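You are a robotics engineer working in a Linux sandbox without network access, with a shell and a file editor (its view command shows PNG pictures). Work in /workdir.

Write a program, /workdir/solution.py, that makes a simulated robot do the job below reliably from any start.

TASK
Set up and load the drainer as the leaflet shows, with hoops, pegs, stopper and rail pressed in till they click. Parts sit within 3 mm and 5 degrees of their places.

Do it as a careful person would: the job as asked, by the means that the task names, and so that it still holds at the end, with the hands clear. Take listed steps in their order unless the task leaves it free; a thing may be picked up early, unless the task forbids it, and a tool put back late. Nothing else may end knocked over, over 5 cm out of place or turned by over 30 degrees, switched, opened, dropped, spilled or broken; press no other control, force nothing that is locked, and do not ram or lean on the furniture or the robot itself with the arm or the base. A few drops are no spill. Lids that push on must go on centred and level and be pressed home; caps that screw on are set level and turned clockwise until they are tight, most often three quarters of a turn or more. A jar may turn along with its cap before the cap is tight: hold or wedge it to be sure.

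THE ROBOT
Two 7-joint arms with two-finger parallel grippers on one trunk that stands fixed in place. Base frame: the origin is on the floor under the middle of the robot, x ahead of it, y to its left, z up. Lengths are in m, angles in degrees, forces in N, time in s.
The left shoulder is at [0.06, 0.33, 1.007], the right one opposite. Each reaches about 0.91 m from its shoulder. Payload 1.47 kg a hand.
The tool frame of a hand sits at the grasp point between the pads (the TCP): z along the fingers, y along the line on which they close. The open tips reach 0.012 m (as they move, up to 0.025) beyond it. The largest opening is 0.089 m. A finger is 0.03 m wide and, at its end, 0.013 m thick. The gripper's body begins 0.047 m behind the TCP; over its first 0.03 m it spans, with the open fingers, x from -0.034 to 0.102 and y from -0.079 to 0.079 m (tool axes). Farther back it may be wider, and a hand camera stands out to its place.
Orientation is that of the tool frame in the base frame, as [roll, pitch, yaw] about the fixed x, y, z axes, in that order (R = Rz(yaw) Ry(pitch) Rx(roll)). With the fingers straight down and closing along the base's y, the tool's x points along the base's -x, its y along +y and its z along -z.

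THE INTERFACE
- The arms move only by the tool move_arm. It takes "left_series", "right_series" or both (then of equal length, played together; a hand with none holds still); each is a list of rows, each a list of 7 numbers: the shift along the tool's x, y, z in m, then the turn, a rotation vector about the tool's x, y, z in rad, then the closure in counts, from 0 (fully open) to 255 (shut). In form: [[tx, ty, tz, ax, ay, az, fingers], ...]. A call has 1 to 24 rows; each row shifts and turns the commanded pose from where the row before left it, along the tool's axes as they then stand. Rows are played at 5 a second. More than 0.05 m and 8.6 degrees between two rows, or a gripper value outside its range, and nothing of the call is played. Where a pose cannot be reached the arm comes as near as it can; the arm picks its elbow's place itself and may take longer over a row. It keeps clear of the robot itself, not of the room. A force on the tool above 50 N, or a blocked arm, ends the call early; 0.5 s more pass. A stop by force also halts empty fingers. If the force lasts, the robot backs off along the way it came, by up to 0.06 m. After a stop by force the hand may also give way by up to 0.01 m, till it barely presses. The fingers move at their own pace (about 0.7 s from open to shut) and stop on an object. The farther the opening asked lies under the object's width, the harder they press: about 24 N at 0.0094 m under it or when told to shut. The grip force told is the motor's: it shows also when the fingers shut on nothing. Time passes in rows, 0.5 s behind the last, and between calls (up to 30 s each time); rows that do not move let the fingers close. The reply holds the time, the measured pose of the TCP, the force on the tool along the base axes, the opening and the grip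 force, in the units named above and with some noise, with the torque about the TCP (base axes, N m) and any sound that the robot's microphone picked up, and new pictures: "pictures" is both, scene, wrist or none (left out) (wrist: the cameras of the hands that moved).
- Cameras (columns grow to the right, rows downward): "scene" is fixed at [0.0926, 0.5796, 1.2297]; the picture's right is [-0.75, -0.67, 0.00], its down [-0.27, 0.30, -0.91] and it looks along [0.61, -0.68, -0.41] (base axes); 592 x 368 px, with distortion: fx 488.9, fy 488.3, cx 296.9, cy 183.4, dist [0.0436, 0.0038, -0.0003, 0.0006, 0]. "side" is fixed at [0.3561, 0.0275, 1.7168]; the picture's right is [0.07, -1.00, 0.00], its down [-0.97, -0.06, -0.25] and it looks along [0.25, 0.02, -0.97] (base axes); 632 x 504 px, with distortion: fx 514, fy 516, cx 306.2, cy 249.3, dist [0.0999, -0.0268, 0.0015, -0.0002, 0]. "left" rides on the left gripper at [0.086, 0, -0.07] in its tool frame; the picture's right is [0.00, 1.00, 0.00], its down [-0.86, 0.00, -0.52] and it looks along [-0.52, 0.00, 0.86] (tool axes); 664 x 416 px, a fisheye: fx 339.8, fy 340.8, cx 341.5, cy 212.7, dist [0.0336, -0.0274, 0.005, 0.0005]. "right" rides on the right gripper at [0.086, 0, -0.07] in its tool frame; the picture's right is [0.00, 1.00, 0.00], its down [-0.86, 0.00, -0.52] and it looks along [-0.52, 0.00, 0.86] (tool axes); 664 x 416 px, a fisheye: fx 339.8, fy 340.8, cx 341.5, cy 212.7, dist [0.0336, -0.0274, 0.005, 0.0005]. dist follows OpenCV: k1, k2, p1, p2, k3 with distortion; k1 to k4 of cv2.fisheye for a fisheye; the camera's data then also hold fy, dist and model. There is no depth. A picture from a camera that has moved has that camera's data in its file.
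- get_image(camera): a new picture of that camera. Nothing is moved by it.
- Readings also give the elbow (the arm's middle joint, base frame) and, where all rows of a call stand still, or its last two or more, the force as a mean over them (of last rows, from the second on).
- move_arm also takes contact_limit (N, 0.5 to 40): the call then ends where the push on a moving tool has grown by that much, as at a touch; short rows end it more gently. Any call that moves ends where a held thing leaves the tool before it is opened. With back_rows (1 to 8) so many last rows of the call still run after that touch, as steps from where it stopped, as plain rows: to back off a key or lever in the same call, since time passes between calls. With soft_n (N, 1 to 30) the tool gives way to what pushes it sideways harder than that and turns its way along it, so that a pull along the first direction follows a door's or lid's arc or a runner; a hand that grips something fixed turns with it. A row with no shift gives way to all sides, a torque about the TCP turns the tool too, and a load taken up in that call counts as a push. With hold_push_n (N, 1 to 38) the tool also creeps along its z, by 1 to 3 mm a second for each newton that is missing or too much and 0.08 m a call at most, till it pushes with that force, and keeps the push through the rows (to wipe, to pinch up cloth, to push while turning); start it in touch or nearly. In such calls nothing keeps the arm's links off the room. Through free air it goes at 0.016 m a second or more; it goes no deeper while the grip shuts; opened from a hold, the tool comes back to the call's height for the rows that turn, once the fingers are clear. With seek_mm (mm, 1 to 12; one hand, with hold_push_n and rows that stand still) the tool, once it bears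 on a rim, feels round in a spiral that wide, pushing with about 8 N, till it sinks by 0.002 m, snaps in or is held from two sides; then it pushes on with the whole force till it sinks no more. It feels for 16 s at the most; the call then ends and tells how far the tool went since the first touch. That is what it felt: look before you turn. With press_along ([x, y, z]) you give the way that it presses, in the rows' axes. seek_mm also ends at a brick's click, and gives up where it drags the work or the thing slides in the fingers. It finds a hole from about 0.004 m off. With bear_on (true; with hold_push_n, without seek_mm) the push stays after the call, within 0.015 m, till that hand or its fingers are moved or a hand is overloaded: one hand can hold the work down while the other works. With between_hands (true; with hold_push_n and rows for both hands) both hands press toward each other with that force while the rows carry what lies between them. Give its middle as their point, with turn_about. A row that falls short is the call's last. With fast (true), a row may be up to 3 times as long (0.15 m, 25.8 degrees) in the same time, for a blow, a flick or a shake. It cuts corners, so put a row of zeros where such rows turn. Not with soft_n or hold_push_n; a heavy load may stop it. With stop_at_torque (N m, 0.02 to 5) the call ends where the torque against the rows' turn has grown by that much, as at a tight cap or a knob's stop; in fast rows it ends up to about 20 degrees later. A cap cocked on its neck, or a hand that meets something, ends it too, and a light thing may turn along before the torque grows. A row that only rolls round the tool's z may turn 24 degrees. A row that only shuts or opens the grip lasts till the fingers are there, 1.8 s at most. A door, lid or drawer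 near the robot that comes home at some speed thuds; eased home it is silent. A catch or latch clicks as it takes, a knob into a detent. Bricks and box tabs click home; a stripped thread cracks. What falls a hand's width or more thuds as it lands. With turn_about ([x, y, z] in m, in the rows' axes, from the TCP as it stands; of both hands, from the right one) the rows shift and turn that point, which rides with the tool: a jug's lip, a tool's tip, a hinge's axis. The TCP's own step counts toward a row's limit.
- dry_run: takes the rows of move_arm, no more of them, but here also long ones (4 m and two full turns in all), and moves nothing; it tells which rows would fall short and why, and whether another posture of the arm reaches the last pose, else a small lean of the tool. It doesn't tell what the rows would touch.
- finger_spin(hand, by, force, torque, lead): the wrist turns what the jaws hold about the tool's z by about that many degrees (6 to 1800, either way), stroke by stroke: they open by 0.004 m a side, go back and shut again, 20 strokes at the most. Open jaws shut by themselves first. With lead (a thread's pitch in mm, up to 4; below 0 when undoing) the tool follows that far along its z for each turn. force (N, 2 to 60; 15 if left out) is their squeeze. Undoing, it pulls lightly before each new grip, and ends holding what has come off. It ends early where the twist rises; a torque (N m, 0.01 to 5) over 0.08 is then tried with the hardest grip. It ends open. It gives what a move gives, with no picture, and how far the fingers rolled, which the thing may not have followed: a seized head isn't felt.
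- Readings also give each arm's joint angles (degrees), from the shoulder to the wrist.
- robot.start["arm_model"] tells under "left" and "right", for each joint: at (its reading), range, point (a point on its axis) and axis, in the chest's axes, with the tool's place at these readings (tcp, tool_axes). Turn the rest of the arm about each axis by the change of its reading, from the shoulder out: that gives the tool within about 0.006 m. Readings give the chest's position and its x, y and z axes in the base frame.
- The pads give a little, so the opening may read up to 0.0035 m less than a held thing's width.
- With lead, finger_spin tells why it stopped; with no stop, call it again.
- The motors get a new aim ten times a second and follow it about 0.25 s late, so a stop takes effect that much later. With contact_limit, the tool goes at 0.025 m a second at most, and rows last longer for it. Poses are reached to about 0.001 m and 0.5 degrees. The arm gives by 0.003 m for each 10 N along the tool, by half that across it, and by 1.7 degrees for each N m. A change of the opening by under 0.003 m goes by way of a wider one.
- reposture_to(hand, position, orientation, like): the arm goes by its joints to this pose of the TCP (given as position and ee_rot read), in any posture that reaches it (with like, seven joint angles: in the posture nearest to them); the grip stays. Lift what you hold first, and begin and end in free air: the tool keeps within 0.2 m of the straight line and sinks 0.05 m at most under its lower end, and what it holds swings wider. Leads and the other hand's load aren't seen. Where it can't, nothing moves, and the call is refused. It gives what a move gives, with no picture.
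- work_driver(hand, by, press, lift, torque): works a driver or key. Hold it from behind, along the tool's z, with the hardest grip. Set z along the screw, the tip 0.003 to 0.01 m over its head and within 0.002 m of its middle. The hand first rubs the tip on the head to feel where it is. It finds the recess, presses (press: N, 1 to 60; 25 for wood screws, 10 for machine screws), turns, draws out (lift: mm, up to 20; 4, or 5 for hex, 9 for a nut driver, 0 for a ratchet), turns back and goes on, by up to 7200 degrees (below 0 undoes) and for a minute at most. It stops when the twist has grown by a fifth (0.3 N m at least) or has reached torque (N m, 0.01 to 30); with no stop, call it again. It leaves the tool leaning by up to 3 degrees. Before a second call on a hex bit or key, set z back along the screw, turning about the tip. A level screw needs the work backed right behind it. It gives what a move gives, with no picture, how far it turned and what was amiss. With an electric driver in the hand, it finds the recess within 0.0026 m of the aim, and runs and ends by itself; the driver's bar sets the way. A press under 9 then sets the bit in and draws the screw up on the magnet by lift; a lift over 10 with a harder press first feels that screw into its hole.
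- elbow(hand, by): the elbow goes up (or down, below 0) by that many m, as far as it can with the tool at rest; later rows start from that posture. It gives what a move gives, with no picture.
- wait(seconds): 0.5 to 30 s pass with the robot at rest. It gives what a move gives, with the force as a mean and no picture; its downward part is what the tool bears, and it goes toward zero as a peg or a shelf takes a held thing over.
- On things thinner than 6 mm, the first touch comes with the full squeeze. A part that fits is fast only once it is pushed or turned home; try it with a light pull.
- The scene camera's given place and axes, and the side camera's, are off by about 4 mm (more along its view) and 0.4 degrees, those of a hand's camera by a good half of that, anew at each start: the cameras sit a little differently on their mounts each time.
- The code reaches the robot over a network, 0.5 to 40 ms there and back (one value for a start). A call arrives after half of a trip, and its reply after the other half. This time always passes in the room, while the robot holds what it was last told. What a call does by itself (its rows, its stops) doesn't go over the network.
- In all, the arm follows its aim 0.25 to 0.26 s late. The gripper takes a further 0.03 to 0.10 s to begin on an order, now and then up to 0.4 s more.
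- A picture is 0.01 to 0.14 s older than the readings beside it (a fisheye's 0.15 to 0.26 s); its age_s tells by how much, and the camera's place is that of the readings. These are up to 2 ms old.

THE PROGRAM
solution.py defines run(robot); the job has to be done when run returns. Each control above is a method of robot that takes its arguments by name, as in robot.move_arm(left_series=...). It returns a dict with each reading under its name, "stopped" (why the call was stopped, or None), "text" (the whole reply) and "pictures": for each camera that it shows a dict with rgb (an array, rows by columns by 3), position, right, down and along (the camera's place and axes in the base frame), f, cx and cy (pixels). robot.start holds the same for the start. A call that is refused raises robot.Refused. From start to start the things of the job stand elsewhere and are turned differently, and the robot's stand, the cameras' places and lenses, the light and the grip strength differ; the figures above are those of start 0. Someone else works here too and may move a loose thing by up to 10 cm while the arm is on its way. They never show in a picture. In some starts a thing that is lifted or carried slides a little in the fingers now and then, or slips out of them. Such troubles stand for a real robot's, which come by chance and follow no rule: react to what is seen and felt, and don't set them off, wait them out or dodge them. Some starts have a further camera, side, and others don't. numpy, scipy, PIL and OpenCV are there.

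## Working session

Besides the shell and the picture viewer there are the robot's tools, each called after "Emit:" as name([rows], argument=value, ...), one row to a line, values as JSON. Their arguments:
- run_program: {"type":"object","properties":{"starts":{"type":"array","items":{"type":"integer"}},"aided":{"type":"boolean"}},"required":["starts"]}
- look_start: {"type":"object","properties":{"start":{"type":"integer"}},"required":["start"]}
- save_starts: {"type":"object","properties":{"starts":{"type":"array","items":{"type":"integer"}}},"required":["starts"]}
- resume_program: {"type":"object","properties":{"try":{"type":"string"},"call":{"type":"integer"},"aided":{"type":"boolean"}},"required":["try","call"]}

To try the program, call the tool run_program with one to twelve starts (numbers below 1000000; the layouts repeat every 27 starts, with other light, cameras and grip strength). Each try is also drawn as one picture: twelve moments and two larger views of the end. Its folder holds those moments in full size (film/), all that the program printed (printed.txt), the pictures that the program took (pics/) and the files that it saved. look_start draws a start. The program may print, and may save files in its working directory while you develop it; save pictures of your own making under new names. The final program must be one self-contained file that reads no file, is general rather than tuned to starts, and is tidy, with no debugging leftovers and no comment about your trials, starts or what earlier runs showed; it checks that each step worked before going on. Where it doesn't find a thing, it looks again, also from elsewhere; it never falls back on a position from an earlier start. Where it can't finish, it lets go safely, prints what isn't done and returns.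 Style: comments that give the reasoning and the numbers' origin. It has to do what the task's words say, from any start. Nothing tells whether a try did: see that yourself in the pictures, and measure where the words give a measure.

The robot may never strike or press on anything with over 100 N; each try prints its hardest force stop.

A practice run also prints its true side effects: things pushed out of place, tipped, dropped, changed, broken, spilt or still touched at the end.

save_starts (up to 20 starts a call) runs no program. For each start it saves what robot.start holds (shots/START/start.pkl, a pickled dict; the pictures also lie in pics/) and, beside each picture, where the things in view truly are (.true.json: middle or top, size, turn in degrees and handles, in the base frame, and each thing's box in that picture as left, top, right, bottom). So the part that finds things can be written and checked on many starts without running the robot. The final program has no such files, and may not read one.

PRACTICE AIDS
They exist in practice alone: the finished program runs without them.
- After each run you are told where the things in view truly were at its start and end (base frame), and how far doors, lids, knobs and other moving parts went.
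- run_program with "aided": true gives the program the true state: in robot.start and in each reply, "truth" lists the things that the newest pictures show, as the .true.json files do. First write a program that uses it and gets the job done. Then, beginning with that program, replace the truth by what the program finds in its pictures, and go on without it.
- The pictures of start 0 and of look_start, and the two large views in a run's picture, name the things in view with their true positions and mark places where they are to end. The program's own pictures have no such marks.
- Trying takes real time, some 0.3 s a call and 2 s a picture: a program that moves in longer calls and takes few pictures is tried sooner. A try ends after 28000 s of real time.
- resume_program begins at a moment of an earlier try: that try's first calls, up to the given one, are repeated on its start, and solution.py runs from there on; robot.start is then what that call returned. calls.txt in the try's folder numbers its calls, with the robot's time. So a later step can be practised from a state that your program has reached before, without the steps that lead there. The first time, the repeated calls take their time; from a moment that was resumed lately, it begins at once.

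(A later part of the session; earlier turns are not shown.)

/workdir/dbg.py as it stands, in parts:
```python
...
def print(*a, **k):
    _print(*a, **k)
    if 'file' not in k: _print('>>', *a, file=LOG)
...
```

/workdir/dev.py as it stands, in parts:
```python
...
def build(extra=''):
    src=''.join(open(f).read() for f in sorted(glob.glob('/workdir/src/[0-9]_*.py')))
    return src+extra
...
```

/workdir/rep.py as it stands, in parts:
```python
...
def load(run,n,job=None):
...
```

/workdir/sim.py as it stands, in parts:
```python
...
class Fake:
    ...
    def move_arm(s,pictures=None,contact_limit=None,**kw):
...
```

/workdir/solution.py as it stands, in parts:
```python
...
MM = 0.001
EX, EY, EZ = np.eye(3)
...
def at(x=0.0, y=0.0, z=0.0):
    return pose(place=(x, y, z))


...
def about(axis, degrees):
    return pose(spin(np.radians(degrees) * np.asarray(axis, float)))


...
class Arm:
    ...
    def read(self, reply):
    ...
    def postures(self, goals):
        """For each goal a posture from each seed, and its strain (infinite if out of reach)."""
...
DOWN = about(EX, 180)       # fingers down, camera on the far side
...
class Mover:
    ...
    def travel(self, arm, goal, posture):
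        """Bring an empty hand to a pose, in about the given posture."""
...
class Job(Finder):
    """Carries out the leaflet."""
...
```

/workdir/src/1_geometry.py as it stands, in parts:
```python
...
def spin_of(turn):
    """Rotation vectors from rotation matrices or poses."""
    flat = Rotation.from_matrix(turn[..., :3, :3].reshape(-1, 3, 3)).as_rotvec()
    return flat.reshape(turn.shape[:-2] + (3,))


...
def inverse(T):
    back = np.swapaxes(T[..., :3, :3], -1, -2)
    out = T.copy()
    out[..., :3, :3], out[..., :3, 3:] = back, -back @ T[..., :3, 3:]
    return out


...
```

View /workdir/v/a.png

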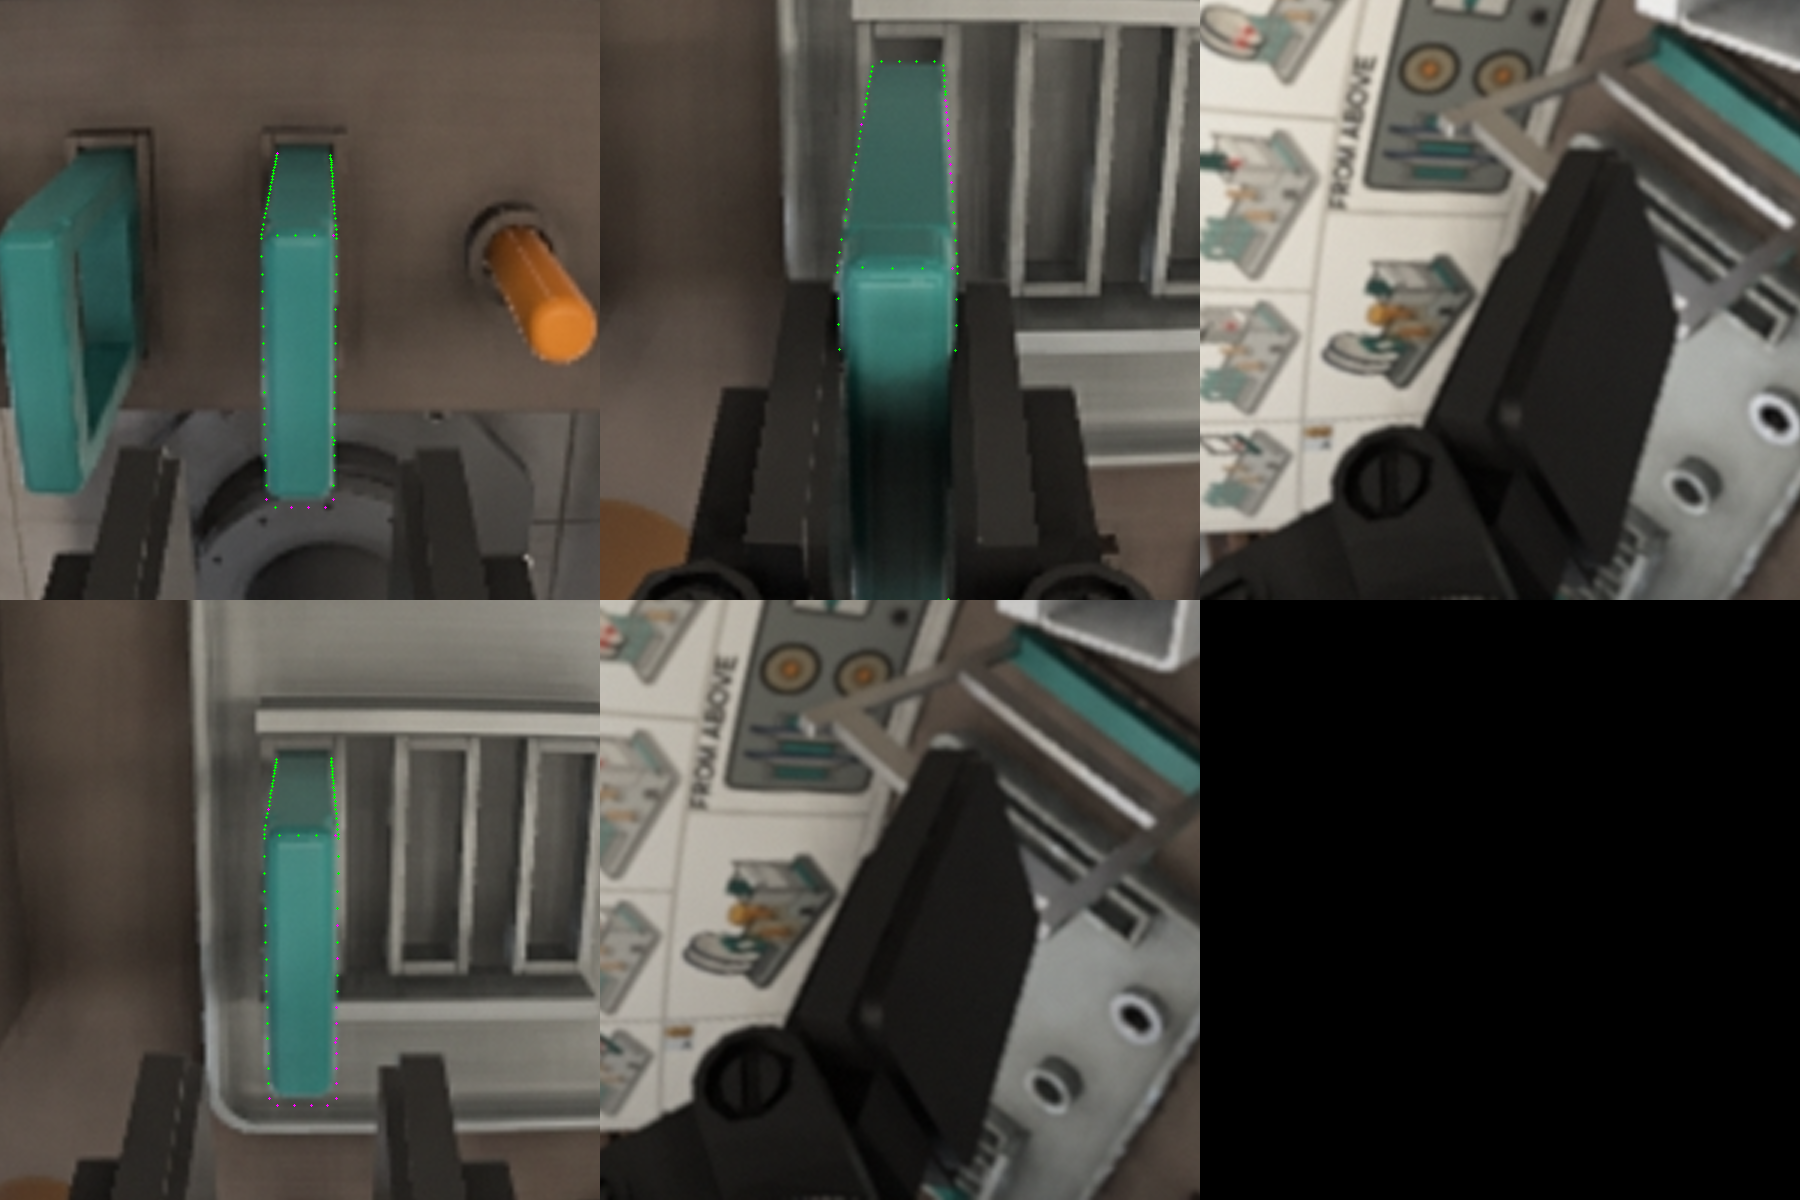

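```bash
cd /workdir && sed -i 's/stopped in row/STOP/; s/(\(left\|right\) hand): the force on the tool changed by as much as was asked;.*/touch/; s/{.contact_limit.: \([0-9.]*\)}/c\1/' runs/012_*/log.txt && grep -n "== step" runs/012_start3/log.txt && awk '/== step 5/{f=1} f' runs/012_start3/log.txt | cut -c1-170 | head -150
```

```text
44:== step 0 hoop call 24 t58
72:== step 0 hoop call 42 t120
110:== step 1 hoop call 70 t165
150:== step 2 hoop call 100 t214
186:== step 2 hoop call 126 t261
216:== step 3 peg call 146 t290
251:== step 4 peg call 171 t335
279:== step 5 stopper call 189 t362
317:== step 6 rail call 217 t409
421:== step 6 rail call 292 t568
535:== step 6 rail call 377 t745
== step 5 stopper call 189 t362
   fetch stopper right cost 0.6 w18+12 z[ 0.01 -0.   -1.  ] x[1.   0.   0.01]
  #190 t370 move r n16  p[ 600.7 -194.4  857.4] F[-0.3  0.6 -1. ] w88.9  
  #191 t371 move r n2  p[ 600.7 -194.4  857.4] F[0.4 0.1 0.5] w29.5  
  #192 t372 move r n1  p[ 600.7 -194.4  857.4] F[ 0.3  0.2 -0.1] w29.5  
      fit stopper w10 match 0.84 n[9] moved [ 0.1 -0.4 -0.1] 0.1deg err[ 0.6 -0.5 -0.3] tilt 0.9/0
  #193 t374 move r n9 c4.0 p[ 607.  -191.7  816.4] F[ 0.  -0.4  0.6] w29.5  
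  #194 t376 move r n5 c4.0 p[ 604.3 -194.1  795.1] F[ 0.3 -0.3 -0.2] w29.5  
  #195 t376 move r n1 c4.0 p[ 604.7 -192.9  790.2] F[-0.5 -0.3  0. ] w29.5  
  #196 t378 move r n1 c4.0 p[ 603.5 -193.8  790.5] F[-0.7  0.  -0.4] w29.5  
  #197 t379 move r n1 c4.0 p[ 605.2 -192.7  790.5] F[ 0.2 -0.4  0.3] w29.5  
  #198 t380 move r n1 c4.0 p[ 602.9 -193.3  789.8] F[-0.4 -0.1  0.2] w29.5  
  #199 t380 move r n1 c4.0 p[ 603.2 -193.2  789.8] F[ 0.1 -0.1 -0.5] w29.5  
  #200 t381 move r n1 c4.0 p[ 604.8 -193.7  789.8] F[-0.4  0.3 -0.1] w29.5  
  #201 t382 move r n2  p[ 605.  -193.5  789.8] F[-0.6 -0.1  0.1] w17.6  
  #202 t387 move l n20  p[ 419.9  421.1 1052.2] F[-0.1  0.5  0.1] w21.0  
  #203 t390 move r n13  p[650.5 -29.3 819.7] F[-0.5  0.3  0.4] w17.6  
  #204 t392 move l n2  p[ 420.8  419.4 1049.5] F[-0.1  0.1  0.8] w21.0  
  #205 t394 repo l n0  p[ 439.9   36.5 1046.9] F[-0.2 -1.   0.5] w21.0  
  #206 t396 move l n9  p[473.5   9.9 918.5] F[0.5 0.6 0.2] w21.0  
  #207 t397 move l n1  p[473.6   9.9 918.4] F[-0.4 -0.8  0.4] w21.0  
      fit stopper w10 match 0.60 n[12, 5] moved [-0.7 -0.7 -0.4] 2.8deg err[ 0.4 -1.4 -0.7] tilt 3.1/1
      fit base w10 match 0.77 n[173, 72] moved [ 0.1 -0.9 -0.4] 0.7deg err[-0.  -0.4 -0.2] tilt 0.8/0
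  #208 t398 move r n2 c4.0 p[649.4 -29.3 814.2] F[0.3 0.2 0.2] w17.6  
  #209 t399 move r n1 c4.0 p[651.  -29.7 811.7] F[ 0.3 -0.1 -0.6] w17.6  
  #210 t400 move r n1 c4.0 p[649.5 -30.2 810.3] F[-0.4  0.5 -0.2] w17.6  
  #211 t401 move r n1 c4.0 p[650.1 -29.6 810.8] F[ 0.6 -0.1  0.2] w17.6  
  #212 t401 move r n1 c4.0 p[650.1 -29.7 810.6] F[-0.9  0.  -0.3] w17.6  
  #213 t404 move r n9 c3 p[649.4 -29.8 799.2] F[ 1.6 -0.1  0.8] w17.6 STOP 8 touch
   lower True left -0.0
  #214 t405 move r n8 c13 p[649.9 -29.5 797.9] F[ 3.3 -0.2  0.2] w17.6 STOP 5 touch
   press True
  #215 t406 move r n2  p[648.5 -28.8 797.5] F[-0.3  0.  -0.1] w24.5  
  #216 t408 move r n5  p[647.  -30.7 865.7] F[0.  0.8 0.3] w24.5  
  #217 t409 move l n1  p[473.6   9.9 918.5] F[ 0.  -0.5  0.2] w21.0  
      fit base w10 match 0.81 n[178, 76] moved [-0.1  0.3  0.2] 0.1deg err[ 0.8 -0.1 -0. ] tilt 0.8/0
      fit stopper w10 match 0.86 n[6, 3] moved [-0.5  0.1  0. ] 0.8deg err[ 0.6 -0.9 -0.7] tilt 0.2/0
>> stopper: in place, 1.5 mm and 0.8 degrees off
== step 6 rail call 217 t409
   fetch rail right cost 0.1 w5+12 z[ 0.17  0.   -0.98] x[0.98 0.   0.17]
  #218 t412 move r n9  p[ 707.7 -142.5  941.4] F[-0.7  0.   0.8] w24.5  
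  #219 t413 move r n2  p[ 707.7 -142.4  941.4] F[ 0.4 -1.6  0.2] w17.2  
  #220 t414 move r n1  p[ 707.7 -142.5  941.4] F[ 0.1 -0.2 -0.5] w17.2  
      fit rail w10 match 0.80 n[61] moved [ 0.6 -0.5  0. ] 0.6deg err[ 1.  -0.5  0.6] tilt 0.5/0
  #221 t417 move r n10 c4.0 p[ 704.1 -137.   895.5] F[ 0.  -0.1 -0.6] w17.2  
  #222 t418 move r n5 c4.0 p[ 709.4 -141.6  876.4] F[-0.5  0.   0. ] w17.2  
  #223 t419 move r n1 c4.0 p[ 709.6 -141.5  872.2] F[-0.4 -0.1 -1. ] w17.2  
  #224 t420 move r n1 c4.0 p[ 709.8 -141.5  871.2] F[-0.6 -0.9  0.3] w17.2  
  #225 t421 move r n2  p[ 709.9 -140.9  870.7] F[ 0.2 -0.7  1.1] w5.0  
  #226 t423 move r n8  p[716.1 -71.4 906.2] F[ 1.2 -0.7 -0.8] w5.0  
  #227 t424 move l n1  p[473.6  10.1 918.5] F[-0.2  0.1  0.6] w21.0  
      fit rail w10 match 0.75 n[50, 34] moved [ 0.9 -0.3  0.6] 0.9deg err[1.4 0.2 1.1] tilt 0.2/1
      fit base w10 match 0.80 n[132, 72] moved [-0.3  0.3  0.8] 0.4deg err[0.6 0.2 0.8] tilt 0.4/0
  #228 t426 move r n3 c4.0 p[714.9 -70.8 896.9] F[-0.5  0.3 -0.8] w5.0  
  #229 t427 move r n1 c4.0 p[714.5 -72.  894.6] F[ 0.9  0.3 -0.2] w5.0  
  #230 t428 move r n1 c4.0 p[716.  -71.  894.1] F[-0.3  0.3 -1.5] w5.0  
  #231 t428 move r n1 c4.0 p[715.5 -72.3 893.8] F[-0.3 -0.4 -1.6] w5.0  
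  #232 t429 move r n1 c4.0 p[714.6 -71.7 893.6] F[ 1.4  0.1 -0.8] w5.0  
  #233 t431 move r n11 c3 p[714.6 -71.5 889.6] F[0.6 0.2 0.2] w5.0 STOP 5 touch
   lower False left 10.7
  #234 t437 move r n5 {'hold_push_n': 20, 'seek_mm': 3} p[722.  -70.2 879.6] F[-0.3  0.3  0.9] w5.0 STOP 5 (right hand): it sank and bears again, or is held from two side
   press False
  #235 t438 move r n3  p[722.  -71.  905.4] F[ 0.1 -0.8 -0.6] w5.0  
  #236 t438 move r n1  p[716.  -71.2 906.8] F[ 0.   0.5 -0.6] w5.0  
  #237 t439 move l n1  p[473.6   9.9 918.5] F[-0.4  0.3  1. ] w21.0  
      fit rail w10 match 0.69 n[56, 34] moved [ 3.2 -2.1  1.7] 1.6deg err[11.4 -2.4 -2.7] tilt 1.4/9
      fit base w10 match 0.78 n[135, 73] moved [ 0.2 -0.2  0.2] 0.3deg err[0.8 0.  1. ] tilt 0.6/0
  #238 t441 move r n3 c4.0 p[712.7 -70.8 894.4] F[ 1.   0.2 -1. ] w5.0  
  #239 t442 move r n1 c4.0 p[712.7 -71.5 892.9] F[-0.3 -0.1 -0.3] w5.0  
  #240 t442 move r n1 c4.0 p[712.6 -72.2 892.6] F[-0.9  1.   0.1] w5.0  
  #241 t443 move r n1 c4.0 p[712.9 -71.6 892.8] F[-1.2  0.   2.2] w5.0  
  #242 t444 move r n1 c4.0 p[712.4 -71.6 892.6] F[ 0.2 -0.6  3.5] w5.0  
  #243 t445 move r n1 c4.0 p[712.3 -71.6 892.6] F[ 0.5 -0.6  3.1] w5.0  
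  #244 t445 move r n1 c4.0 p[712.3 -71.6 892.6] F[-0.8 -0.4  4.7] w5.0  
  #245 t447 move r n11 c3 p[712.3 -71.3 892.9] F[-0.1 -0.4  0.5] w5.0 STOP 3 touch
   lower False left 15.9
  #246 t464 move r n5 {'hold_push_n': 20, 'seek_mm': 3} p[711.  -69.6 886.2] F[-1.2  0.   6.8] w5.0  
   press False
  #247 t465 move r n3  p[711.6 -69.2 900.8] F[ 0.2 -0.3 -0.6] w5.0  
  #248 t466 move r n1  p[715.3 -71.7 907.2] F[ 0.2 -0.2 -1.5] w5.0  
  #249 t466 move l n1  p[473.6   9.9 918.5] F[-0.6 -1.1 -0.3] w21.0  
      fit rail w10 match 0.65 n[38, 33] moved [2.3 0.3 0.2] 0.8deg err[ 7.4 -1.7 -2.8] tilt 1.0/1
      fit base w10 match 0.79 n[136, 73] moved [-0.   0.  -0.1] 0.1deg err[-0.2  0.   0.9] tilt 0.5/0
  #250 t468 move r n3 c4.0 p[711.4 -72.1 894.9] F[-0.4  0.8 -0.1] w5.0  
  #251 t469 move r n1 c4.0 p[710.7 -70.8 892.4] F[ 0.5  1.2 -0.6] w5.0  
  #252 t470 move r n1 c4.0 p[710.8 -70.8 891.9] F[-0.5 -0.1  0.6] w5.0  
  #253 t471 move r n11 c3 p[710.6 -70.2 886. ] F[1.  0.5 0.2] w5.0 STOP 6 touch
   lower False left 9.1
  #254 t484 move r n5 {'hold_push_n': 20, 'seek_mm': 3} p[720.4 -74.1 872.1] F[ 0.1 -0.3  0.3] w4.3 STOP 5 (right hand): it sank and bears again, or is held from two side
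   press False
  #255 t486 move r n4  p[719.5 -74.1 907.5] F[-0.1  0.  -0.8] w4.3  
  #256 t486 move r n1  p[715.  -70.4 906.9] F[ 0.8  0.1 -1. ] w4.3  
  #257 t487 move l n1  p[473.6   9.9 918.5] F[0.3 0.2 0.7] w21.0  
      fit rail w10 match 0.69 n[40, 33] moved [ 0.1 -0.3  6.8] 1.3deg err[ 9.1 -2.  -3.5] tilt 1.9/5
      fit base w10 match 0.80 n[134, 74] moved [ 0.1 -0.  -0. ] 0.1deg err[-0.2  0.   0.9] tilt 0.6/0
  #258 t489 move r n5 c4.0 p[710.6 -72.3 886.4] F[-0.5 -0.4 -0.9] w4.3  
  #259 t490 move r n1 c4.0 p[711.2 -71.4 885.8] F[ 1.2 -0.8 -1.8] w4.3  
  #260 t491 move r n1 c4.0 p[710.4 -71.  886. ] F[ 1.1  0.6 -1.2] w4.3  
  #261 t492 move r n1 c4.0 p[710.2 -71.1 885.3] F[-0.3 -0.4 -1.1] w4.3  
  #262 t493 move r n11 c3 p[710.5 -70.7 883.4] F[-0.8 -0.4  0. ] w4.3 STOP 3 touch
   lower False left 13.2
  #263 t503 move r n5 {'hold_push_n': 20, 'seek_mm': 3} p[707.9 -67.7 876.9] F[-0.5 -0.6  0.7] w4.3 STOP 5 (right hand): it sank and bears again, or is held from two side
   press False
  #264 t505 move r n4  p[708.5 -68.1 907.3] F[-1.  -0.5 -1.3] w4.3  
  #265 t506 move r n1  p[714.5 -70.8 906.5] F[-0.1 -0.6  0.2] w4.3  
  #266 t506 move l n1  p[473.6   9.9 918.5] F[0.1 0.5 0.4] w21.0  
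      fit rail w10 match 0.65 n[40, 32] moved [1.8 0.2 1.3] 0.5deg err[ 7.9 -2.  -2.8] tilt 1.4/0
      fit base w10 match 0.79 n[137, 75] moved [0.3 0.2 0.1] 0.1deg err[0.1 0.2 1. ] tilt 0.6/0
  #267 t508 move r n5 c4.0 p[711.3 -70.8 886.8] F[-0.3  0.4 -1.5] w4.3  
  #268 t509 move r n1 c4.0 p[711.1 -70.6 883.4] F[ 0.8  0.  -0.9] w4.3  
  #269 t510 move r n1 c4.0 p[710.3 -70.7 883.5] F[-0.3 -0.6 -0.9] w4.3  
  #270 t511 move r n1 c4.0 p[711.  -71.7 883.4] F[-0.6  0.4 -1.6] w4.3  
  #271 t512 move r n1 c4.0 p[711.4 -71.  883.8] F[-0.2  0.1 -0.6] w4.3  
  #272 t512 move r n1 c4.0 p[710.2 -70.4 883.8] F[ 0.   0.7 -1.1] w4.3  
  #273 t513 move r n1 c4.0 p[711.1 -72.1 884.1] F[ 0.4 -0.3 -1.2] w4.3  
  #274 t514 move r n11 c3 p[709.7 -69.9 878.5] F[-0.2 -0.4 -1. ] w4.3 STOP 4 touch
   lower False left 9.8
  #275 t531 move r n5 {'hold_push_n': 20, 'seek_mm': 3} p[713.9 -63.6 874.8] F[-2.9  0.5  7.5] w4.3  
   press False
  #276 t533 move r n4  p[713.9 -64.  898.1] F[ 0.3  1.  -0.4] w4.3  
  #277 t534 move r n2  p[714.4 -72.5 907.6] F[ 0.1 -0.6 -1.1] w4.3  
  #278 t534 move l n1  p[473.6   9.9 918.5] F[-0.4 -0.2 -0.2] w21.0  
      fit rail w10 match 0.71 n[56, 32] moved [0.6 1.4 2.1] 1.6deg err[ 5.5 -0.8 -3.6] tilt 0.4/3
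      fit base w10 match 0.81 n[131, 75] moved [-0.2  0.1  0. ] 0.1deg err[-0.1 -0.8  1. ] tilt 0.5/0
  #279 t536 move r n5 c4.0 p[705.1 -71.5 884.4] F[-0.4  0.  -0.2] w4.3  
  #280 t537 move r n1 c4.0 p[706.6 -70.9 883.2] F[-0.3  0.3 -1.6] w4.3  
  #281 t538 move r n1 c4.0 p[706.7 -71.  881.5] F[-1.2 -0.4 -0.5] w4.3  
  #282 t539 move r n11 c3 p[706.1 -71.4 876.6] F[ 0.2  0.3 -0.6] w4.3 STOP 4 touch
   lower False left 9.9
  #283 t550 move r n5 {'hold_push_n': 20, 'seek_mm': 3} p[716.5 -70.3 864.2] F[-0.7  0.  -1.2] w4.3 STOP 5 (right hand): it sank and bears again, or is held from two side
   press False
  #284 t551 move r n5  p[716.1 -69.4 908. ] F[-0.1  0.4 -0.3] w4.3  
  #285 t552 move r n1  p[715.4 -72.2 907.5] F[ 0.3 -0.5 -1.9] w4.3  
>> rail: the rail will not go into its place
  #286 t558 move l n23  p[ 418.4  422.3 1050.3] F[-0.5 -0.1 -0.1] w21.0  
  #287 t560 move r n10  p[565.6 -94.9 880.9] F[ 0.2 -1.2 -1. ] w4.3  
  #288 t561 move r n3 c4.0 p[566.9 -93.9 867.6] F[ 0.1 -0.4 -0.8] w4.3  
  #289 t563 move r n1 c4.0 p[566.5 -94.8 866.6] F[ 0.4 -0.6 -1.3] w4.3  
  #290 t565 move r n8 c3 p[566.1 -96.2 852.5] F[-0.2 -0.5 -0.6] w4.3 STOP 8 touch
   lower True left -5.9
  #291 t566 move r n2  p[566.2 -96.2 852.5] F[ 0.8  0.1 -0.4] w11.0  
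  #292 t568 move r n5  p[563.8 -96.6 921.4] F[0.6 0.6 0.1] w11.0  
== step 6 rail call 292 t568
   fetch rail right cost 0.2 w5+12 z[ 0.18  0.   -0.98] x[0.98 0.   0.18]
  #293 t570 move r n5  p[569.3 -97.1 935.6] F[-0.6  0.4 -0.7] w11.0  
  #294 t571 move r n2  p[569.2 -97.  935.6] F[ 0.2  0.4 -0.2] w16.9  
  #295 t572 move r n1  p[569.2 -97.  935.6] F[-0.4 -0.3  0.3] w16.9  
      fit rail w10 match 0.78 n[61] moved [ 0.   0.6 -0.1] 0.5deg err[19.1 -0.3 -5.6] tilt 0.1/0
  #296 t574 move r n10 c4.0 p[567.8 -96.  888.3] F[0.  0.6 0.3] w16.9  
  #297 t576 move r n4 c4.0 p[574.  -95.6 870.1] F[ 0.2  0.8 -0.1] w16.9  
```

```bash
cd /workdir && cat > e8.py <<'EOF'

def run(robot):
    import pickle
    j=Job(robot); L,R=j.arms; out=[]; rng=np.random.default_rng(1)
    T=at(0.70,0.05,0.97)@about(EY,-10)@DOWN
    P,S=L.postures(T); j.travel(L,T,P[np.argmin(S)])
    texts=[]
    def call(tag,shifts,**o):
        rows=[list(T[:3,:3].T@np.array(s)*MM)+[0,0,0,0] for s in shifts]
        r=robot.move_arm(left_series=rows,**o); L.read(r); out.append((tag,np.sum(shifts,0),L.pose,np.array(r['left_joint angles']),r['time_s'])); texts.append(r['text'])
    call('start',[(0,0,0)]*3)
    for i in range(10): call('plain',[rng.normal(size=3)*0.7]); call('still',[(0,0,0)]*3)
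    for i in range(10): call('cl',[rng.normal(size=3)*0.7],contact_limit=4); call('still',[(0,0,0)]*3)
    for i in range(10): call('creep',[(0.2,0,0)])
    for i in range(10): call('creep',[(-0.2,0,0)])
    for i in range(10): call('creep',[(0,0.2,0)])
    for i in range(10): call('creep',[(0,-0.2,0)])
    for i in range(3):
        call('up',[(0,0,10)]*3)
        for k in range(6): call('down',[(0,0,-2.5)]*2,contact_limit=3)
    for i in range(8):
        d=rng.normal(size=3)*(2,2,0); a=np.arange(9)*2*np.pi/4; r=np.linspace(3,0,9); pts=np.vstack([(0,0,0),np.column_stack([r*np.cos(a),r*np.sin(a),r*np.cos(a+2)])+d])
        call('dither',np.diff(pts,axis=0))
    pickle.dump((out,texts),open('ctl.pkl','wb'))
EOF
python3 -c "import dev; open('solution.py','w').write(dev.build(open('e8.py').read()))"
```

```text
(no output)
```

Emit:
run_program(starts=[0])

```text
start 0: the program crashed; ended at 7 s after 2 calls; force stops 0; side effects: none; picture: runs/013_start0/film.png
truly, at the start (base frame, m): drainer base middle [0.701, -0.005, 0.767], turned -90.0 degrees; hooked cutlery cup middle [0.711, -0.283, 0.796], turned 17.0 degrees; cup divider middle [0.593, -0.141, 0.756], turned 25.0 degrees; saucer middle [0.716, 0.191, 0.813], turned -90.0 degrees; saucer middle [0.716, 0.256, 0.813], turned -90.0 degrees; amber tea glass middle [0.571, 0.185, 0.788], turned -90.0 degrees; amber tea glass middle [0.571, 0.275, 0.788], turned -90.0 degrees; saucer hoop middle [0.561, 0.105, 0.791], turned -90.0 degrees; saucer hoop middle [0.561, 0.06, 0.791], turned -90.0 degrees; saucer hoop middle [0.561, 0.015, 0.791], turned -90.0 degrees; orange peg middle [0.561, -0.035, 0.781], turned -90.0 degrees; orange peg middle [0.561, -0.08, 0.781], turned -90.0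 degrees; black drain stopper middle [0.607, -0.322, 0.764], turned 60.0 degrees; steel rail middle [0.711, -0.19, 0.812], turned -90.0 degrees
truly, at the end (base frame, m): drainer base middle [0.701, -0.005, 0.767], turned -90.0 degrees; hooked cutlery cup middle [0.711, -0.283, 0.796], turned 17.0 degrees; cup divider middle [0.593, -0.141, 0.756], turned 25.0 degrees; saucer middle [0.716, 0.191, 0.813], turned -90.0 degrees; saucer middle [0.716, 0.256, 0.813], turned -90.0 degrees; amber tea glass middle [0.571, 0.185, 0.788], turned -90.0 degrees; amber tea glass middle [0.571, 0.275, 0.788], turned -90.0 degrees; saucer hoop middle [0.561, 0.105, 0.791], turned -90.0 degrees; saucer hoop middle [0.561, 0.06, 0.791], turned -90.0 degrees; saucer hoop middle [0.561, 0.015, 0.791], turned -90.0 degrees; orange peg middle [0.561, -0.035, 0.781], turned -90.0 degrees; orange peg middle [0.561, -0.08, 0.781], turned -90.0 degrees; black drain stopper middle [0.607, -0.322, 0.764], turned 60.0 degrees; steel rail middle [0.711, -0.19, 0.812], turned -90.0 degrees; brown parts board middle [0.656, -0.005, 0.778], turned -90.0 degrees
Traceback (most recent call last):
  File "solution.py", line 1630, in run
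    P,S=L.postures(T); j.travel(L,T,P[np.argmin(S)])
                       ~~~~~~~~^^^^^^^^^^^^^^^^^^^^^
  File "solution.py", line 1045, in travel
    raise Trouble(f"the {arm.side} arm finds no way")
<run_path>.Trouble: the left arm finds no way
```

```bash
cd /workdir && cat > t11.py <<'EOF'
from dev import *
np.set_printoptions(precision=2,suppress=True,linewidth=200)
out,texts=pickle.load(open(sorted(glob.glob('runs/*/ctl.pkl'))[-1],'rb'))
c=np.zeros(3); p0=out[0][2]; prev=p0
for tag,d,T,q,t in out:
    c=c+d; e=(T-p0)[:3,3]*1e3-c
    if tag=='still' and np.linalg.norm((T-prev)[:3,3])<0.00025: continue
    print('%-6s'%tag,'cmd',d.round(1),'moved',((T-prev)[:3,3]*1e3).round(1),'err',e.round(1),'rot',np.degrees(spin_of(T@inverse(p0))).round(1)); prev=T
print(texts[1]); print(out[1][3])
EOF
python3 t11.py
```

```text
Traceback (most recent call last):
  File "/workdir/t11.py", line 3, in <module>
    out,texts=pickle.load(open(sorted(glob.glob('runs/*/ctl.pkl'))[-1],'rb'))
                               ~~~~~~~~~~~~~~~~~~~~~~~~~~~~~~~~~~~^^^^
IndexError: list index out of range
```

```bash
cd /workdir && sed -i 's/at(0.70,0.05,0.97)@about(EY,-10)/at(0.68,0.10,0.93)@about(EY,-15)/' e8.py && python3 -c "import dev; open('solution.py','w').write(dev.build(open('e8.py').read()))"
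```

```text
(no output)
```

Emit:
run_program(starts=[0], aided=true)

```text
start 0: the program ran to its end; ended at 113 s after 112 calls; force stops 0; side effects: none; picture: runs/014_start0/film.png
truly, at the start (base frame, m): drainer base middle [0.701, -0.005, 0.767], turned -90.0 degrees; hooked cutlery cup middle [0.711, -0.283, 0.796], turned 17.0 degrees; cup divider middle [0.593, -0.141, 0.756], turned 25.0 degrees; saucer middle [0.716, 0.191, 0.813], turned -90.0 degrees; saucer middle [0.716, 0.256, 0.813], turned -90.0 degrees; amber tea glass middle [0.571, 0.185, 0.788], turned -90.0 degrees; amber tea glass middle [0.571, 0.275, 0.788], turned -90.0 degrees; saucer hoop middle [0.561, 0.105, 0.791], turned -90.0 degrees; saucer hoop middle [0.561, 0.06, 0.791], turned -90.0 degrees; saucer hoop middle [0.561, 0.015, 0.791], turned -90.0 degrees; orange peg middle [0.561, -0.035, 0.781], turned -90.0 degrees; orange peg middle [0.561, -0.08, 0.781], turned -90.0 degrees; black drain stopper middle [0.607, -0.322, 0.764], turned 60.0 degrees; steel rail middle [0.711, -0.19, 0.812], turned -90.0 degrees
truly, at the end (base frame, m): drainer base middle [0.701, -0.005, 0.767], turned -90.0 degrees; hooked cutlery cup middle [0.711, -0.283, 0.796], turned 17.0 degrees; cup divider middle [0.593, -0.141, 0.756], turned 25.0 degrees; saucer middle [0.716, 0.191, 0.813], turned -90.0 degrees; saucer middle [0.716, 0.256, 0.813], turned -90.0 degrees; amber tea glass middle [0.571, 0.185, 0.788], turned -90.0 degrees; amber tea glass middle [0.571, 0.275, 0.788], turned -90.0 degrees; saucer hoop middle [0.561, 0.105, 0.791], turned -90.0 degrees; saucer hoop middle [0.561, 0.06, 0.791], turned -90.0 degrees; saucer hoop middle [0.561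, 0.015, 0.791], turned -90.0 degrees; orange peg middle [0.561, -0.035, 0.781], turned -90.0 degrees; orange peg middle [0.561, -0.08, 0.781], turned -90.0 degrees; black drain stopper middle [0.607, -0.322, 0.764], turned 60.0 degrees; steel rail middle [0.711, -0.19, 0.812], turned -90.0 degrees; brown parts board middle [0.656, -0.005, 0.778], turned -90.0 degrees; drainer leaflet middle [0.899, -0.005, 0.873], turned -90.0 degrees
```

```bash
cd /workdir && python3 t11.py
```

```text
start  cmd [0 0 0] moved [0. 0. 0.] err [0. 0. 0.] rot [0. 0. 0.]
plain  cmd [0.2 0.6 0.2] moved [0.7 0.8 0. ] err [ 0.5  0.2 -0.2] rot [0.  0.  0.1]
plain  cmd [-0.9  0.6  0.3] moved [-0.7  0.6  1.2] err [0.7 0.2 0.7] rot [-0.  -0.1 -0. ]
still  cmd [0 0 0] moved [ 0.   0.  -0.3] err [0.7 0.2 0.4] rot [0. 0. 0.]
plain  cmd [-0.4  0.4  0.3] moved [-0.6  0.7  0.4] err [0.4 0.5 0.5] rot [-0.  -0.1 -0. ]
still  cmd [0 0 0] moved [ 0.   0.  -0.3] err [0.4 0.5 0.2] rot [0. 0. 0.]
plain  cmd [0.2 0.  0.4] moved [-0.1  0.   0.9] err [0.1 0.5 0.7] rot [0. 0. 0.]
plain  cmd [-0.5 -0.1 -0.3] moved [-1.2 -0.1 -0.8] err [-0.5  0.5  0.3] rot [-0.  -0.1 -0. ]
plain  cmd [ 0.4  0.  -0.2] moved [-0.1  0.1 -0.1] err [-1.1  0.6  0.4] rot [0. 0. 0.]
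plain  cmd [-0.5 -0.2  0. ] moved [ 0.   0.  -0.1] err [-0.5  0.7  0.3] rot [0. 0. 0.]
plain  cmd [-0.2  0.9  0.7] moved [0. 0. 0.] err [-0.3 -0.2 -0.4] rot [0. 0. 0.]
plain  cmd [-1.9 -1.3 -0.1] moved [-2.  -1.4  0. ] err [-0.4 -0.3 -0.3] rot [0.  0.  0.1]
plain  cmd [-0.3  0.1  0.2] moved [-0.6  0.9 -0.2] err [-0.7  0.5 -0.7] rot [0. 0. 0.]
cl     cmd [ 1.5 -0.8 -0.3] moved [ 1.3 -1.3  0.5] err [-0.9 -0.   0.1] rot [0.  0.  0.1]
still  cmd [0 0 0] moved [-0.1  0.2 -0.2] err [-1.   0.2 -0.1] rot [0.  0.  0.1]
cl     cmd [1.4 0.5 0.5] moved [ 1.2 -0.2  0.3] err [-1.2 -0.5 -0.3] rot [0. 0. 0.]
still  cmd [0 0 0] moved [0.  0.  0.5] err [-1.2 -0.5  0.2] rot [0. 0. 0.]
cl     cmd [-0.4 -1.2  0.1] moved [-0.5 -0.6  0.2] err [-1.4  0.1  0.3] rot [-0.  -0.1 -0. ]
cl     cmd [ 0.1 -0.9 -0.5] moved [ 1.1 -1.6 -0.2] err [-0.4 -0.7  0.6] rot [ 0.  -0.1  0.1]
still  cmd [0 0 0] moved [-0.3  0.4 -0.4] err [-0.7 -0.3  0.2] rot [0.  0.  0.1]
cl     cmd [-0.1 -0.7 -0.1] moved [-0.7 -0.7 -0.1] err [-1.3 -0.3  0.2] rot [-0.  -0.1 -0. ]
cl     cmd [ 0.1  0.  -0.4] moved [ 0.   0.1 -0.1] err [-1.4 -0.2  0.4] rot [0. 0. 0.]
cl     cmd [0.4 0.6 0.2] moved [0.7 0.8 0. ] err [-1.1 -0.1  0.2] rot [0.  0.  0.1]
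cl     cmd [-0.6  0.5 -0.4] moved [0.  0.  0.1] err [-0.5 -0.6  0.6] rot [0. 0. 0.]
cl     cmd [ 0.6 -0.8  0.6] moved [0. 0. 0.] err [-1.1  0.2 -0. ] rot [0. 0. 0.]
cl     cmd [-0.  -0.9 -0.2] moved [ 0.5 -0.8 -0.3] err [-0.6  0.3 -0.1] rot [0. 0. 0.]
still  cmd [0 0 0] moved [0.  0.  0.3] err [-0.6  0.3  0.2] rot [0. 0. 0.]
creep  cmd [0.2 0.  0. ] moved [ 0.   0.  -0.1] err [-0.8  0.3  0.1] rot [0. 0. 0.]
creep  cmd [0.2 0.  0. ] moved [0.1 0.1 0.1] err [-0.9  0.4  0.2] rot [0.  0.  0.1]
creep  cmd [0.2 0.  0. ] moved [ 0.  -0.1 -0.1] err [-1.1  0.3  0.1] rot [0. 0. 0.]
creep  cmd [0.2 0.  0. ] moved [-0.1  0.   0. ] err [-1.4  0.3  0.1] rot [0. 0. 0.]
creep  cmd [0.2 0.  0. ] moved [0. 0. 0.] err [-1.6  0.3  0.1] rot [0. 0. 0.]
creep  cmd [0.2 0.  0. ] moved [ 1.6 -0.2 -1.3] err [-0.2  0.1 -1.2] rot [0.  0.  0.1]
creep  cmd [0.2 0.  0. ] moved [0.1 0.1 1.3] err [-0.3  0.2  0.1] rot [0. 0. 0.]
creep  cmd [0.2 0.  0. ] moved [ 0.   0.  -0.1] err [-0.5  0.2  0. ] rot [0. 0. 0.]
creep  cmd [0.2 0.  0. ] moved [0. 0. 0.] err [-0.7  0.2  0. ] rot [0. 0. 0.]
creep  cmd [0.2 0.  0. ] moved [ 0.5 -0.3 -1.2] err [-0.4 -0.1 -1.2] rot [0.  0.  0.1]
creep  cmd [-0.2  0.   0. ] moved [-0.2 -0.1  1.4] err [-0.4 -0.2  0.2] rot [0. 0. 0.]
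creep  cmd [-0.2  0.   0. ] moved [ 0.   0.  -0.1] err [-0.2 -0.2  0.1] rot [0. 0. 0.]
creep  cmd [-0.2  0.   0. ] moved [-0.7  0.6 -0.3] err [-0.7  0.4 -0.2] rot [0. 0. 0.]
creep  cmd [-0.2  0.   0. ] moved [ 0.1 -0.1  0.1] err [-0.4  0.3 -0.1] rot [0. 0. 0.]
creep  cmd [-0.2  0.   0. ] moved [0. 0. 0.] err [-0.2  0.3 -0.1] rot [0. 0. 0.]
creep  cmd [-0.2  0.   0. ] moved [-0.7 -0.6  0. ] err [-0.7 -0.3 -0.1] rot [0. 0. 0.]
creep  cmd [-0.2  0.   0. ] moved [0.  0.1 0. ] err [-0.5 -0.2 -0.1] rot [0. 0. 0.]
creep  cmd [-0.2  0.   0. ] moved [ 0.  -0.1 -0.1] err [-0.3 -0.3 -0.2] rot [0. 0. 0.]
creep  cmd [-0.2  0.   0. ] moved [-0.7 -0.7  0. ] err [-0.8 -1.  -0.2] rot [-0.  -0.1 -0. ]
creep  cmd [-0.2  0.   0. ] moved [0.  0.1 0. ] err [-0.6 -0.9 -0.2] rot [0.  0.  0.1]
creep  cmd [0.  0.2 0. ] moved [ 0.   0.  -0.1] err [-0.6 -1.1 -0.3] rot [0. 0. 0.]
creep  cmd [0.  0.2 0. ] moved [0. 0. 0.] err [-0.6 -1.3 -0.3] rot [0. 0. 0.]
creep  cmd [0.  0.2 0. ] moved [0.  1.6 0.3] err [-0.6  0.1  0. ] rot [0.  0.  0.1]
creep  cmd [0.  0.2 0. ] moved [-0.1 -0.1 -0.1] err [-0.7 -0.2 -0.1] rot [0. 0. 0.]
creep  cmd [0.  0.2 0. ] moved [0. 0. 0.] err [-0.7 -0.4 -0.1] rot [0. 0. 0.]
creep  cmd [0.  0.2 0. ] moved [0. 0. 0.] err [-0.7 -0.6 -0.1] rot [0. 0. 0.]
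creep  cmd [0.  0.2 0. ] moved [0.  1.6 0. ] err [-0.7  0.8 -0.1] rot [ 0.  -0.1  0.1]
creep  cmd [0.  0.2 0. ] moved [-0.1  0.   0. ] err [-0.8  0.6 -0.1] rot [0.  0.  0.1]
creep  cmd [0.  0.2 0. ] moved [ 0.  -0.1 -0.1] err [-0.8  0.3 -0.2] rot [0. 0. 0.]
creep  cmd [0.  0.2 0. ] moved [0. 0. 0.] err [-0.8  0.1 -0.2] rot [0.  0.  0.1]
creep  cmd [ 0.  -0.2  0. ] moved [-0.4 -1.  -0.2] err [-1.2 -0.7 -0.4] rot [-0.  -0.1 -0. ]
creep  cmd [ 0.  -0.2  0. ] moved [-0.1  0.2  0. ] err [-1.3 -0.3 -0.4] rot [0. 0. 0.]
creep  cmd [ 0.  -0.2  0. ] moved [ 0.5 -0.7 -0.1] err [-0.8 -0.8 -0.5] rot [0.  0.  0.1]
creep  cmd [ 0.  -0.2  0. ] moved [0.1 0.  0.3] err [-0.7 -0.6 -0.2] rot [0. 0. 0.]
creep  cmd [ 0.  -0.2  0. ] moved [-0.5  0.6  0.6] err [-1.2  0.2  0.4] rot [-0.  -0.1 -0. ]
creep  cmd [ 0.  -0.2  0. ] moved [0. 0. 0.] err [-1.2  0.4  0.4] rot [0. 0. 0.]
creep  cmd [ 0.  -0.2  0. ] moved [ 0.5 -0.4 -0.6] err [-0.7  0.2 -0.2] rot [0. 0. 0.]
creep  cmd [ 0.  -0.2  0. ] moved [0.  0.2 0.4] err [-0.7  0.6  0.2] rot [0.  0.  0.1]
creep  cmd [ 0.  -0.2  0. ] moved [-0.4 -1.7  0.1] err [-1.1 -0.9  0.3] rot [0. 0. 0.]
creep  cmd [ 0.  -0.2  0. ] moved [0.1 0.1 0. ] err [-1.  -0.6  0.3] rot [0. 0. 0.]
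up     cmd [ 0  0 30] moved [-0.4  0.3 29.6] err [-1.4 -0.3 -0.1] rot [0.  0.  0.1]
down   cmd [ 0.  0. -5.] moved [ 0.1  0.1 -3.9] err [-1.3 -0.2  1. ] rot [0. 0. 0.]
down   cmd [ 0.  0. -5.] moved [ 0.2  0.1 -5.1] err [-1.1 -0.1  0.9] rot [0. 0. 0.]
down   cmd [ 0.  0. -5.] moved [ 0.1  0.  -4.9] err [-1.  -0.1  1. ] rot [0. 0. 0.]
down   cmd [ 0.  0. -5.] moved [ 1.  -0.6 -5.5] err [-0.  -0.7  0.5] rot [0. 0. 0.]
down   cmd [ 0.  0. -5.] moved [-0.1  0.5 -5. ] err [-0.1 -0.2  0.5] rot [0.  0.  0.1]
down   cmd [ 0.  0. -5.] moved [ 0.4 -0.6 -5.3] err [ 0.3 -0.8  0.2] rot [0. 0. 0.]
up     cmd [ 0  0 30] moved [-0.1  0.6 30.3] err [ 0.2 -0.2  0.5] rot [-0.  -0.1 -0. ]
down   cmd [ 0.  0. -5.] moved [-0.4 -0.5 -5. ] err [-0.2 -0.7  0.5] rot [0. 0. 0.]
down   cmd [ 0.  0. -5.] moved [-0.1  0.1 -5.9] err [-0.3 -0.6 -0.4] rot [0. 0. 0.]
down   cmd [ 0.  0. -5.] moved [ 0.1 -0.2 -4.4] err [-0.2 -0.8  0.2] rot [0. 0. 0.]
down   cmd [ 0.  0. -5.] moved [ 0.2  0.3 -4.8] err [-0.  -0.5  0.4] rot [0. 0. 0.]
down   cmd [ 0.  0. -5.] moved [-0.1  0.  -5. ] err [-0.1 -0.5  0.4] rot [0. 0. 0.]
down   cmd [ 0.  0. -5.] moved [ 0.   0.  -4.3] err [-0.1 -0.5  1.1] rot [0.  0.  0.1]
up     cmd [ 0  0 30] moved [ 1.1  0.5 30.2] err [ 1.  -0.   1.3] rot [ 0.  -0.1  0.1]
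down   cmd [ 0.  0. -5.] moved [-0.7 -0.7 -5.2] err [ 0.3 -0.7  1.1] rot [0. 0. 0.]
down   cmd [ 0.  0. -5.] moved [ 0.   0.2 -4.8] err [ 0.3 -0.5  1.3] rot [0.  0.  0.1]
down   cmd [ 0.  0. -5.] moved [-0.3  0.6 -5.1] err [-0.   0.1  1.2] rot [0. 0. 0.]
down   cmd [ 0.  0. -5.] moved [ 0.5  0.2 -4.6] err [0.5 0.3 1.6] rot [ 0.  -0.1  0.1]
down   cmd [ 0.  0. -5.] moved [ 0.1  0.  -5.4] err [0.6 0.3 1.2] rot [0.  0.  0.1]
down   cmd [ 0.  0. -5.] moved [ 0.3  0.  -4.9] err [0.9 0.3 1.3] rot [0.  0.  0.1]
dither cmd [0.1 0.5 0. ] moved [-0.2  0.1  0.3] err [ 0.6 -0.2  1.6] rot [0. 0. 0.]
dither cmd [-2.2  0.4  0. ] moved [-2.6  0.2  0.4] err [ 0.2 -0.4  2. ] rot [-0.  -0.1 -0. ]
dither cmd [0.5 1.5 0. ] moved [ 0.3  1.6 -0.4] err [ 0.  -0.3  1.6] rot [0. 0. 0.]
dither cmd [0.5 2.4 0. ] moved [1.1 1.9 0.3] err [ 0.6 -0.9  1.9] rot [0.  0.  0.1]
dither cmd [-1.6  1.5  0. ] moved [-2.7  2.4 -0.6] err [-0.5  0.   1.3] rot [0. 0. 0.]
dither cmd [ 1.8 -0.7  0. ] moved [ 3.1 -1.   1. ] err [ 0.8 -0.3  2.3] rot [0.  0.  0.1]
dither cmd [-0.2 -0.9  0. ] moved [-1.7 -1.   0.4] err [-0.6 -0.4  2.7] rot [0. 0. 0.]
dither cmd [ 0.4 -3.3  0. ] moved [ 0.2 -3.3 -0.4] err [-0.8 -0.4  2.3] rot [0. 0. 0.]
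time_s: 9.8
left_position: [0.6817, 0.1009, 0.9302]
left_ee_rot: [-179.9, -15.1, 0.1]
left_contact_force: [0.6, -0.2, 0.4]
left_torque: [-0.02, 0.02, 0.03]
left_gripper_width: 0.0888
left_grasp_force: 0.0
left_joint angles: [38.0, 30.7, -20.5, 87.8, 6.2, 49.1, 18.0]
left_elbow: [0.226, 0.2277, 1.2332]
right_position: [0.4214, -0.1916, 1.0847]
right_ee_rot: [180.0, 0.0, -180.0]
right_contact_force: [-0.2, -0.2, 1.3]
right_torque: [0.01, 0.0, 0.0]
right_gripper_width: 0.0891
right_grasp_force: 0.0
right_joint angles: [81.7, -28.9, -46.5, 114.8, -20.6, 86.3, -139.6]
right_elbow: [0.0832, -0.4444, 1.2815]
left joints allow a turn about the tool's z of: [210.0, -180.0]
chest position: [0.0002, -0.0001, 1.0069]
chest axes: [[1.0, 0.0, 0.0], [0.0, 1.0, 0.0], [0.0, 0.0, 1.0]]
[ 38.   30.7 -20.5  87.8   6.2  49.1  18. ]
```

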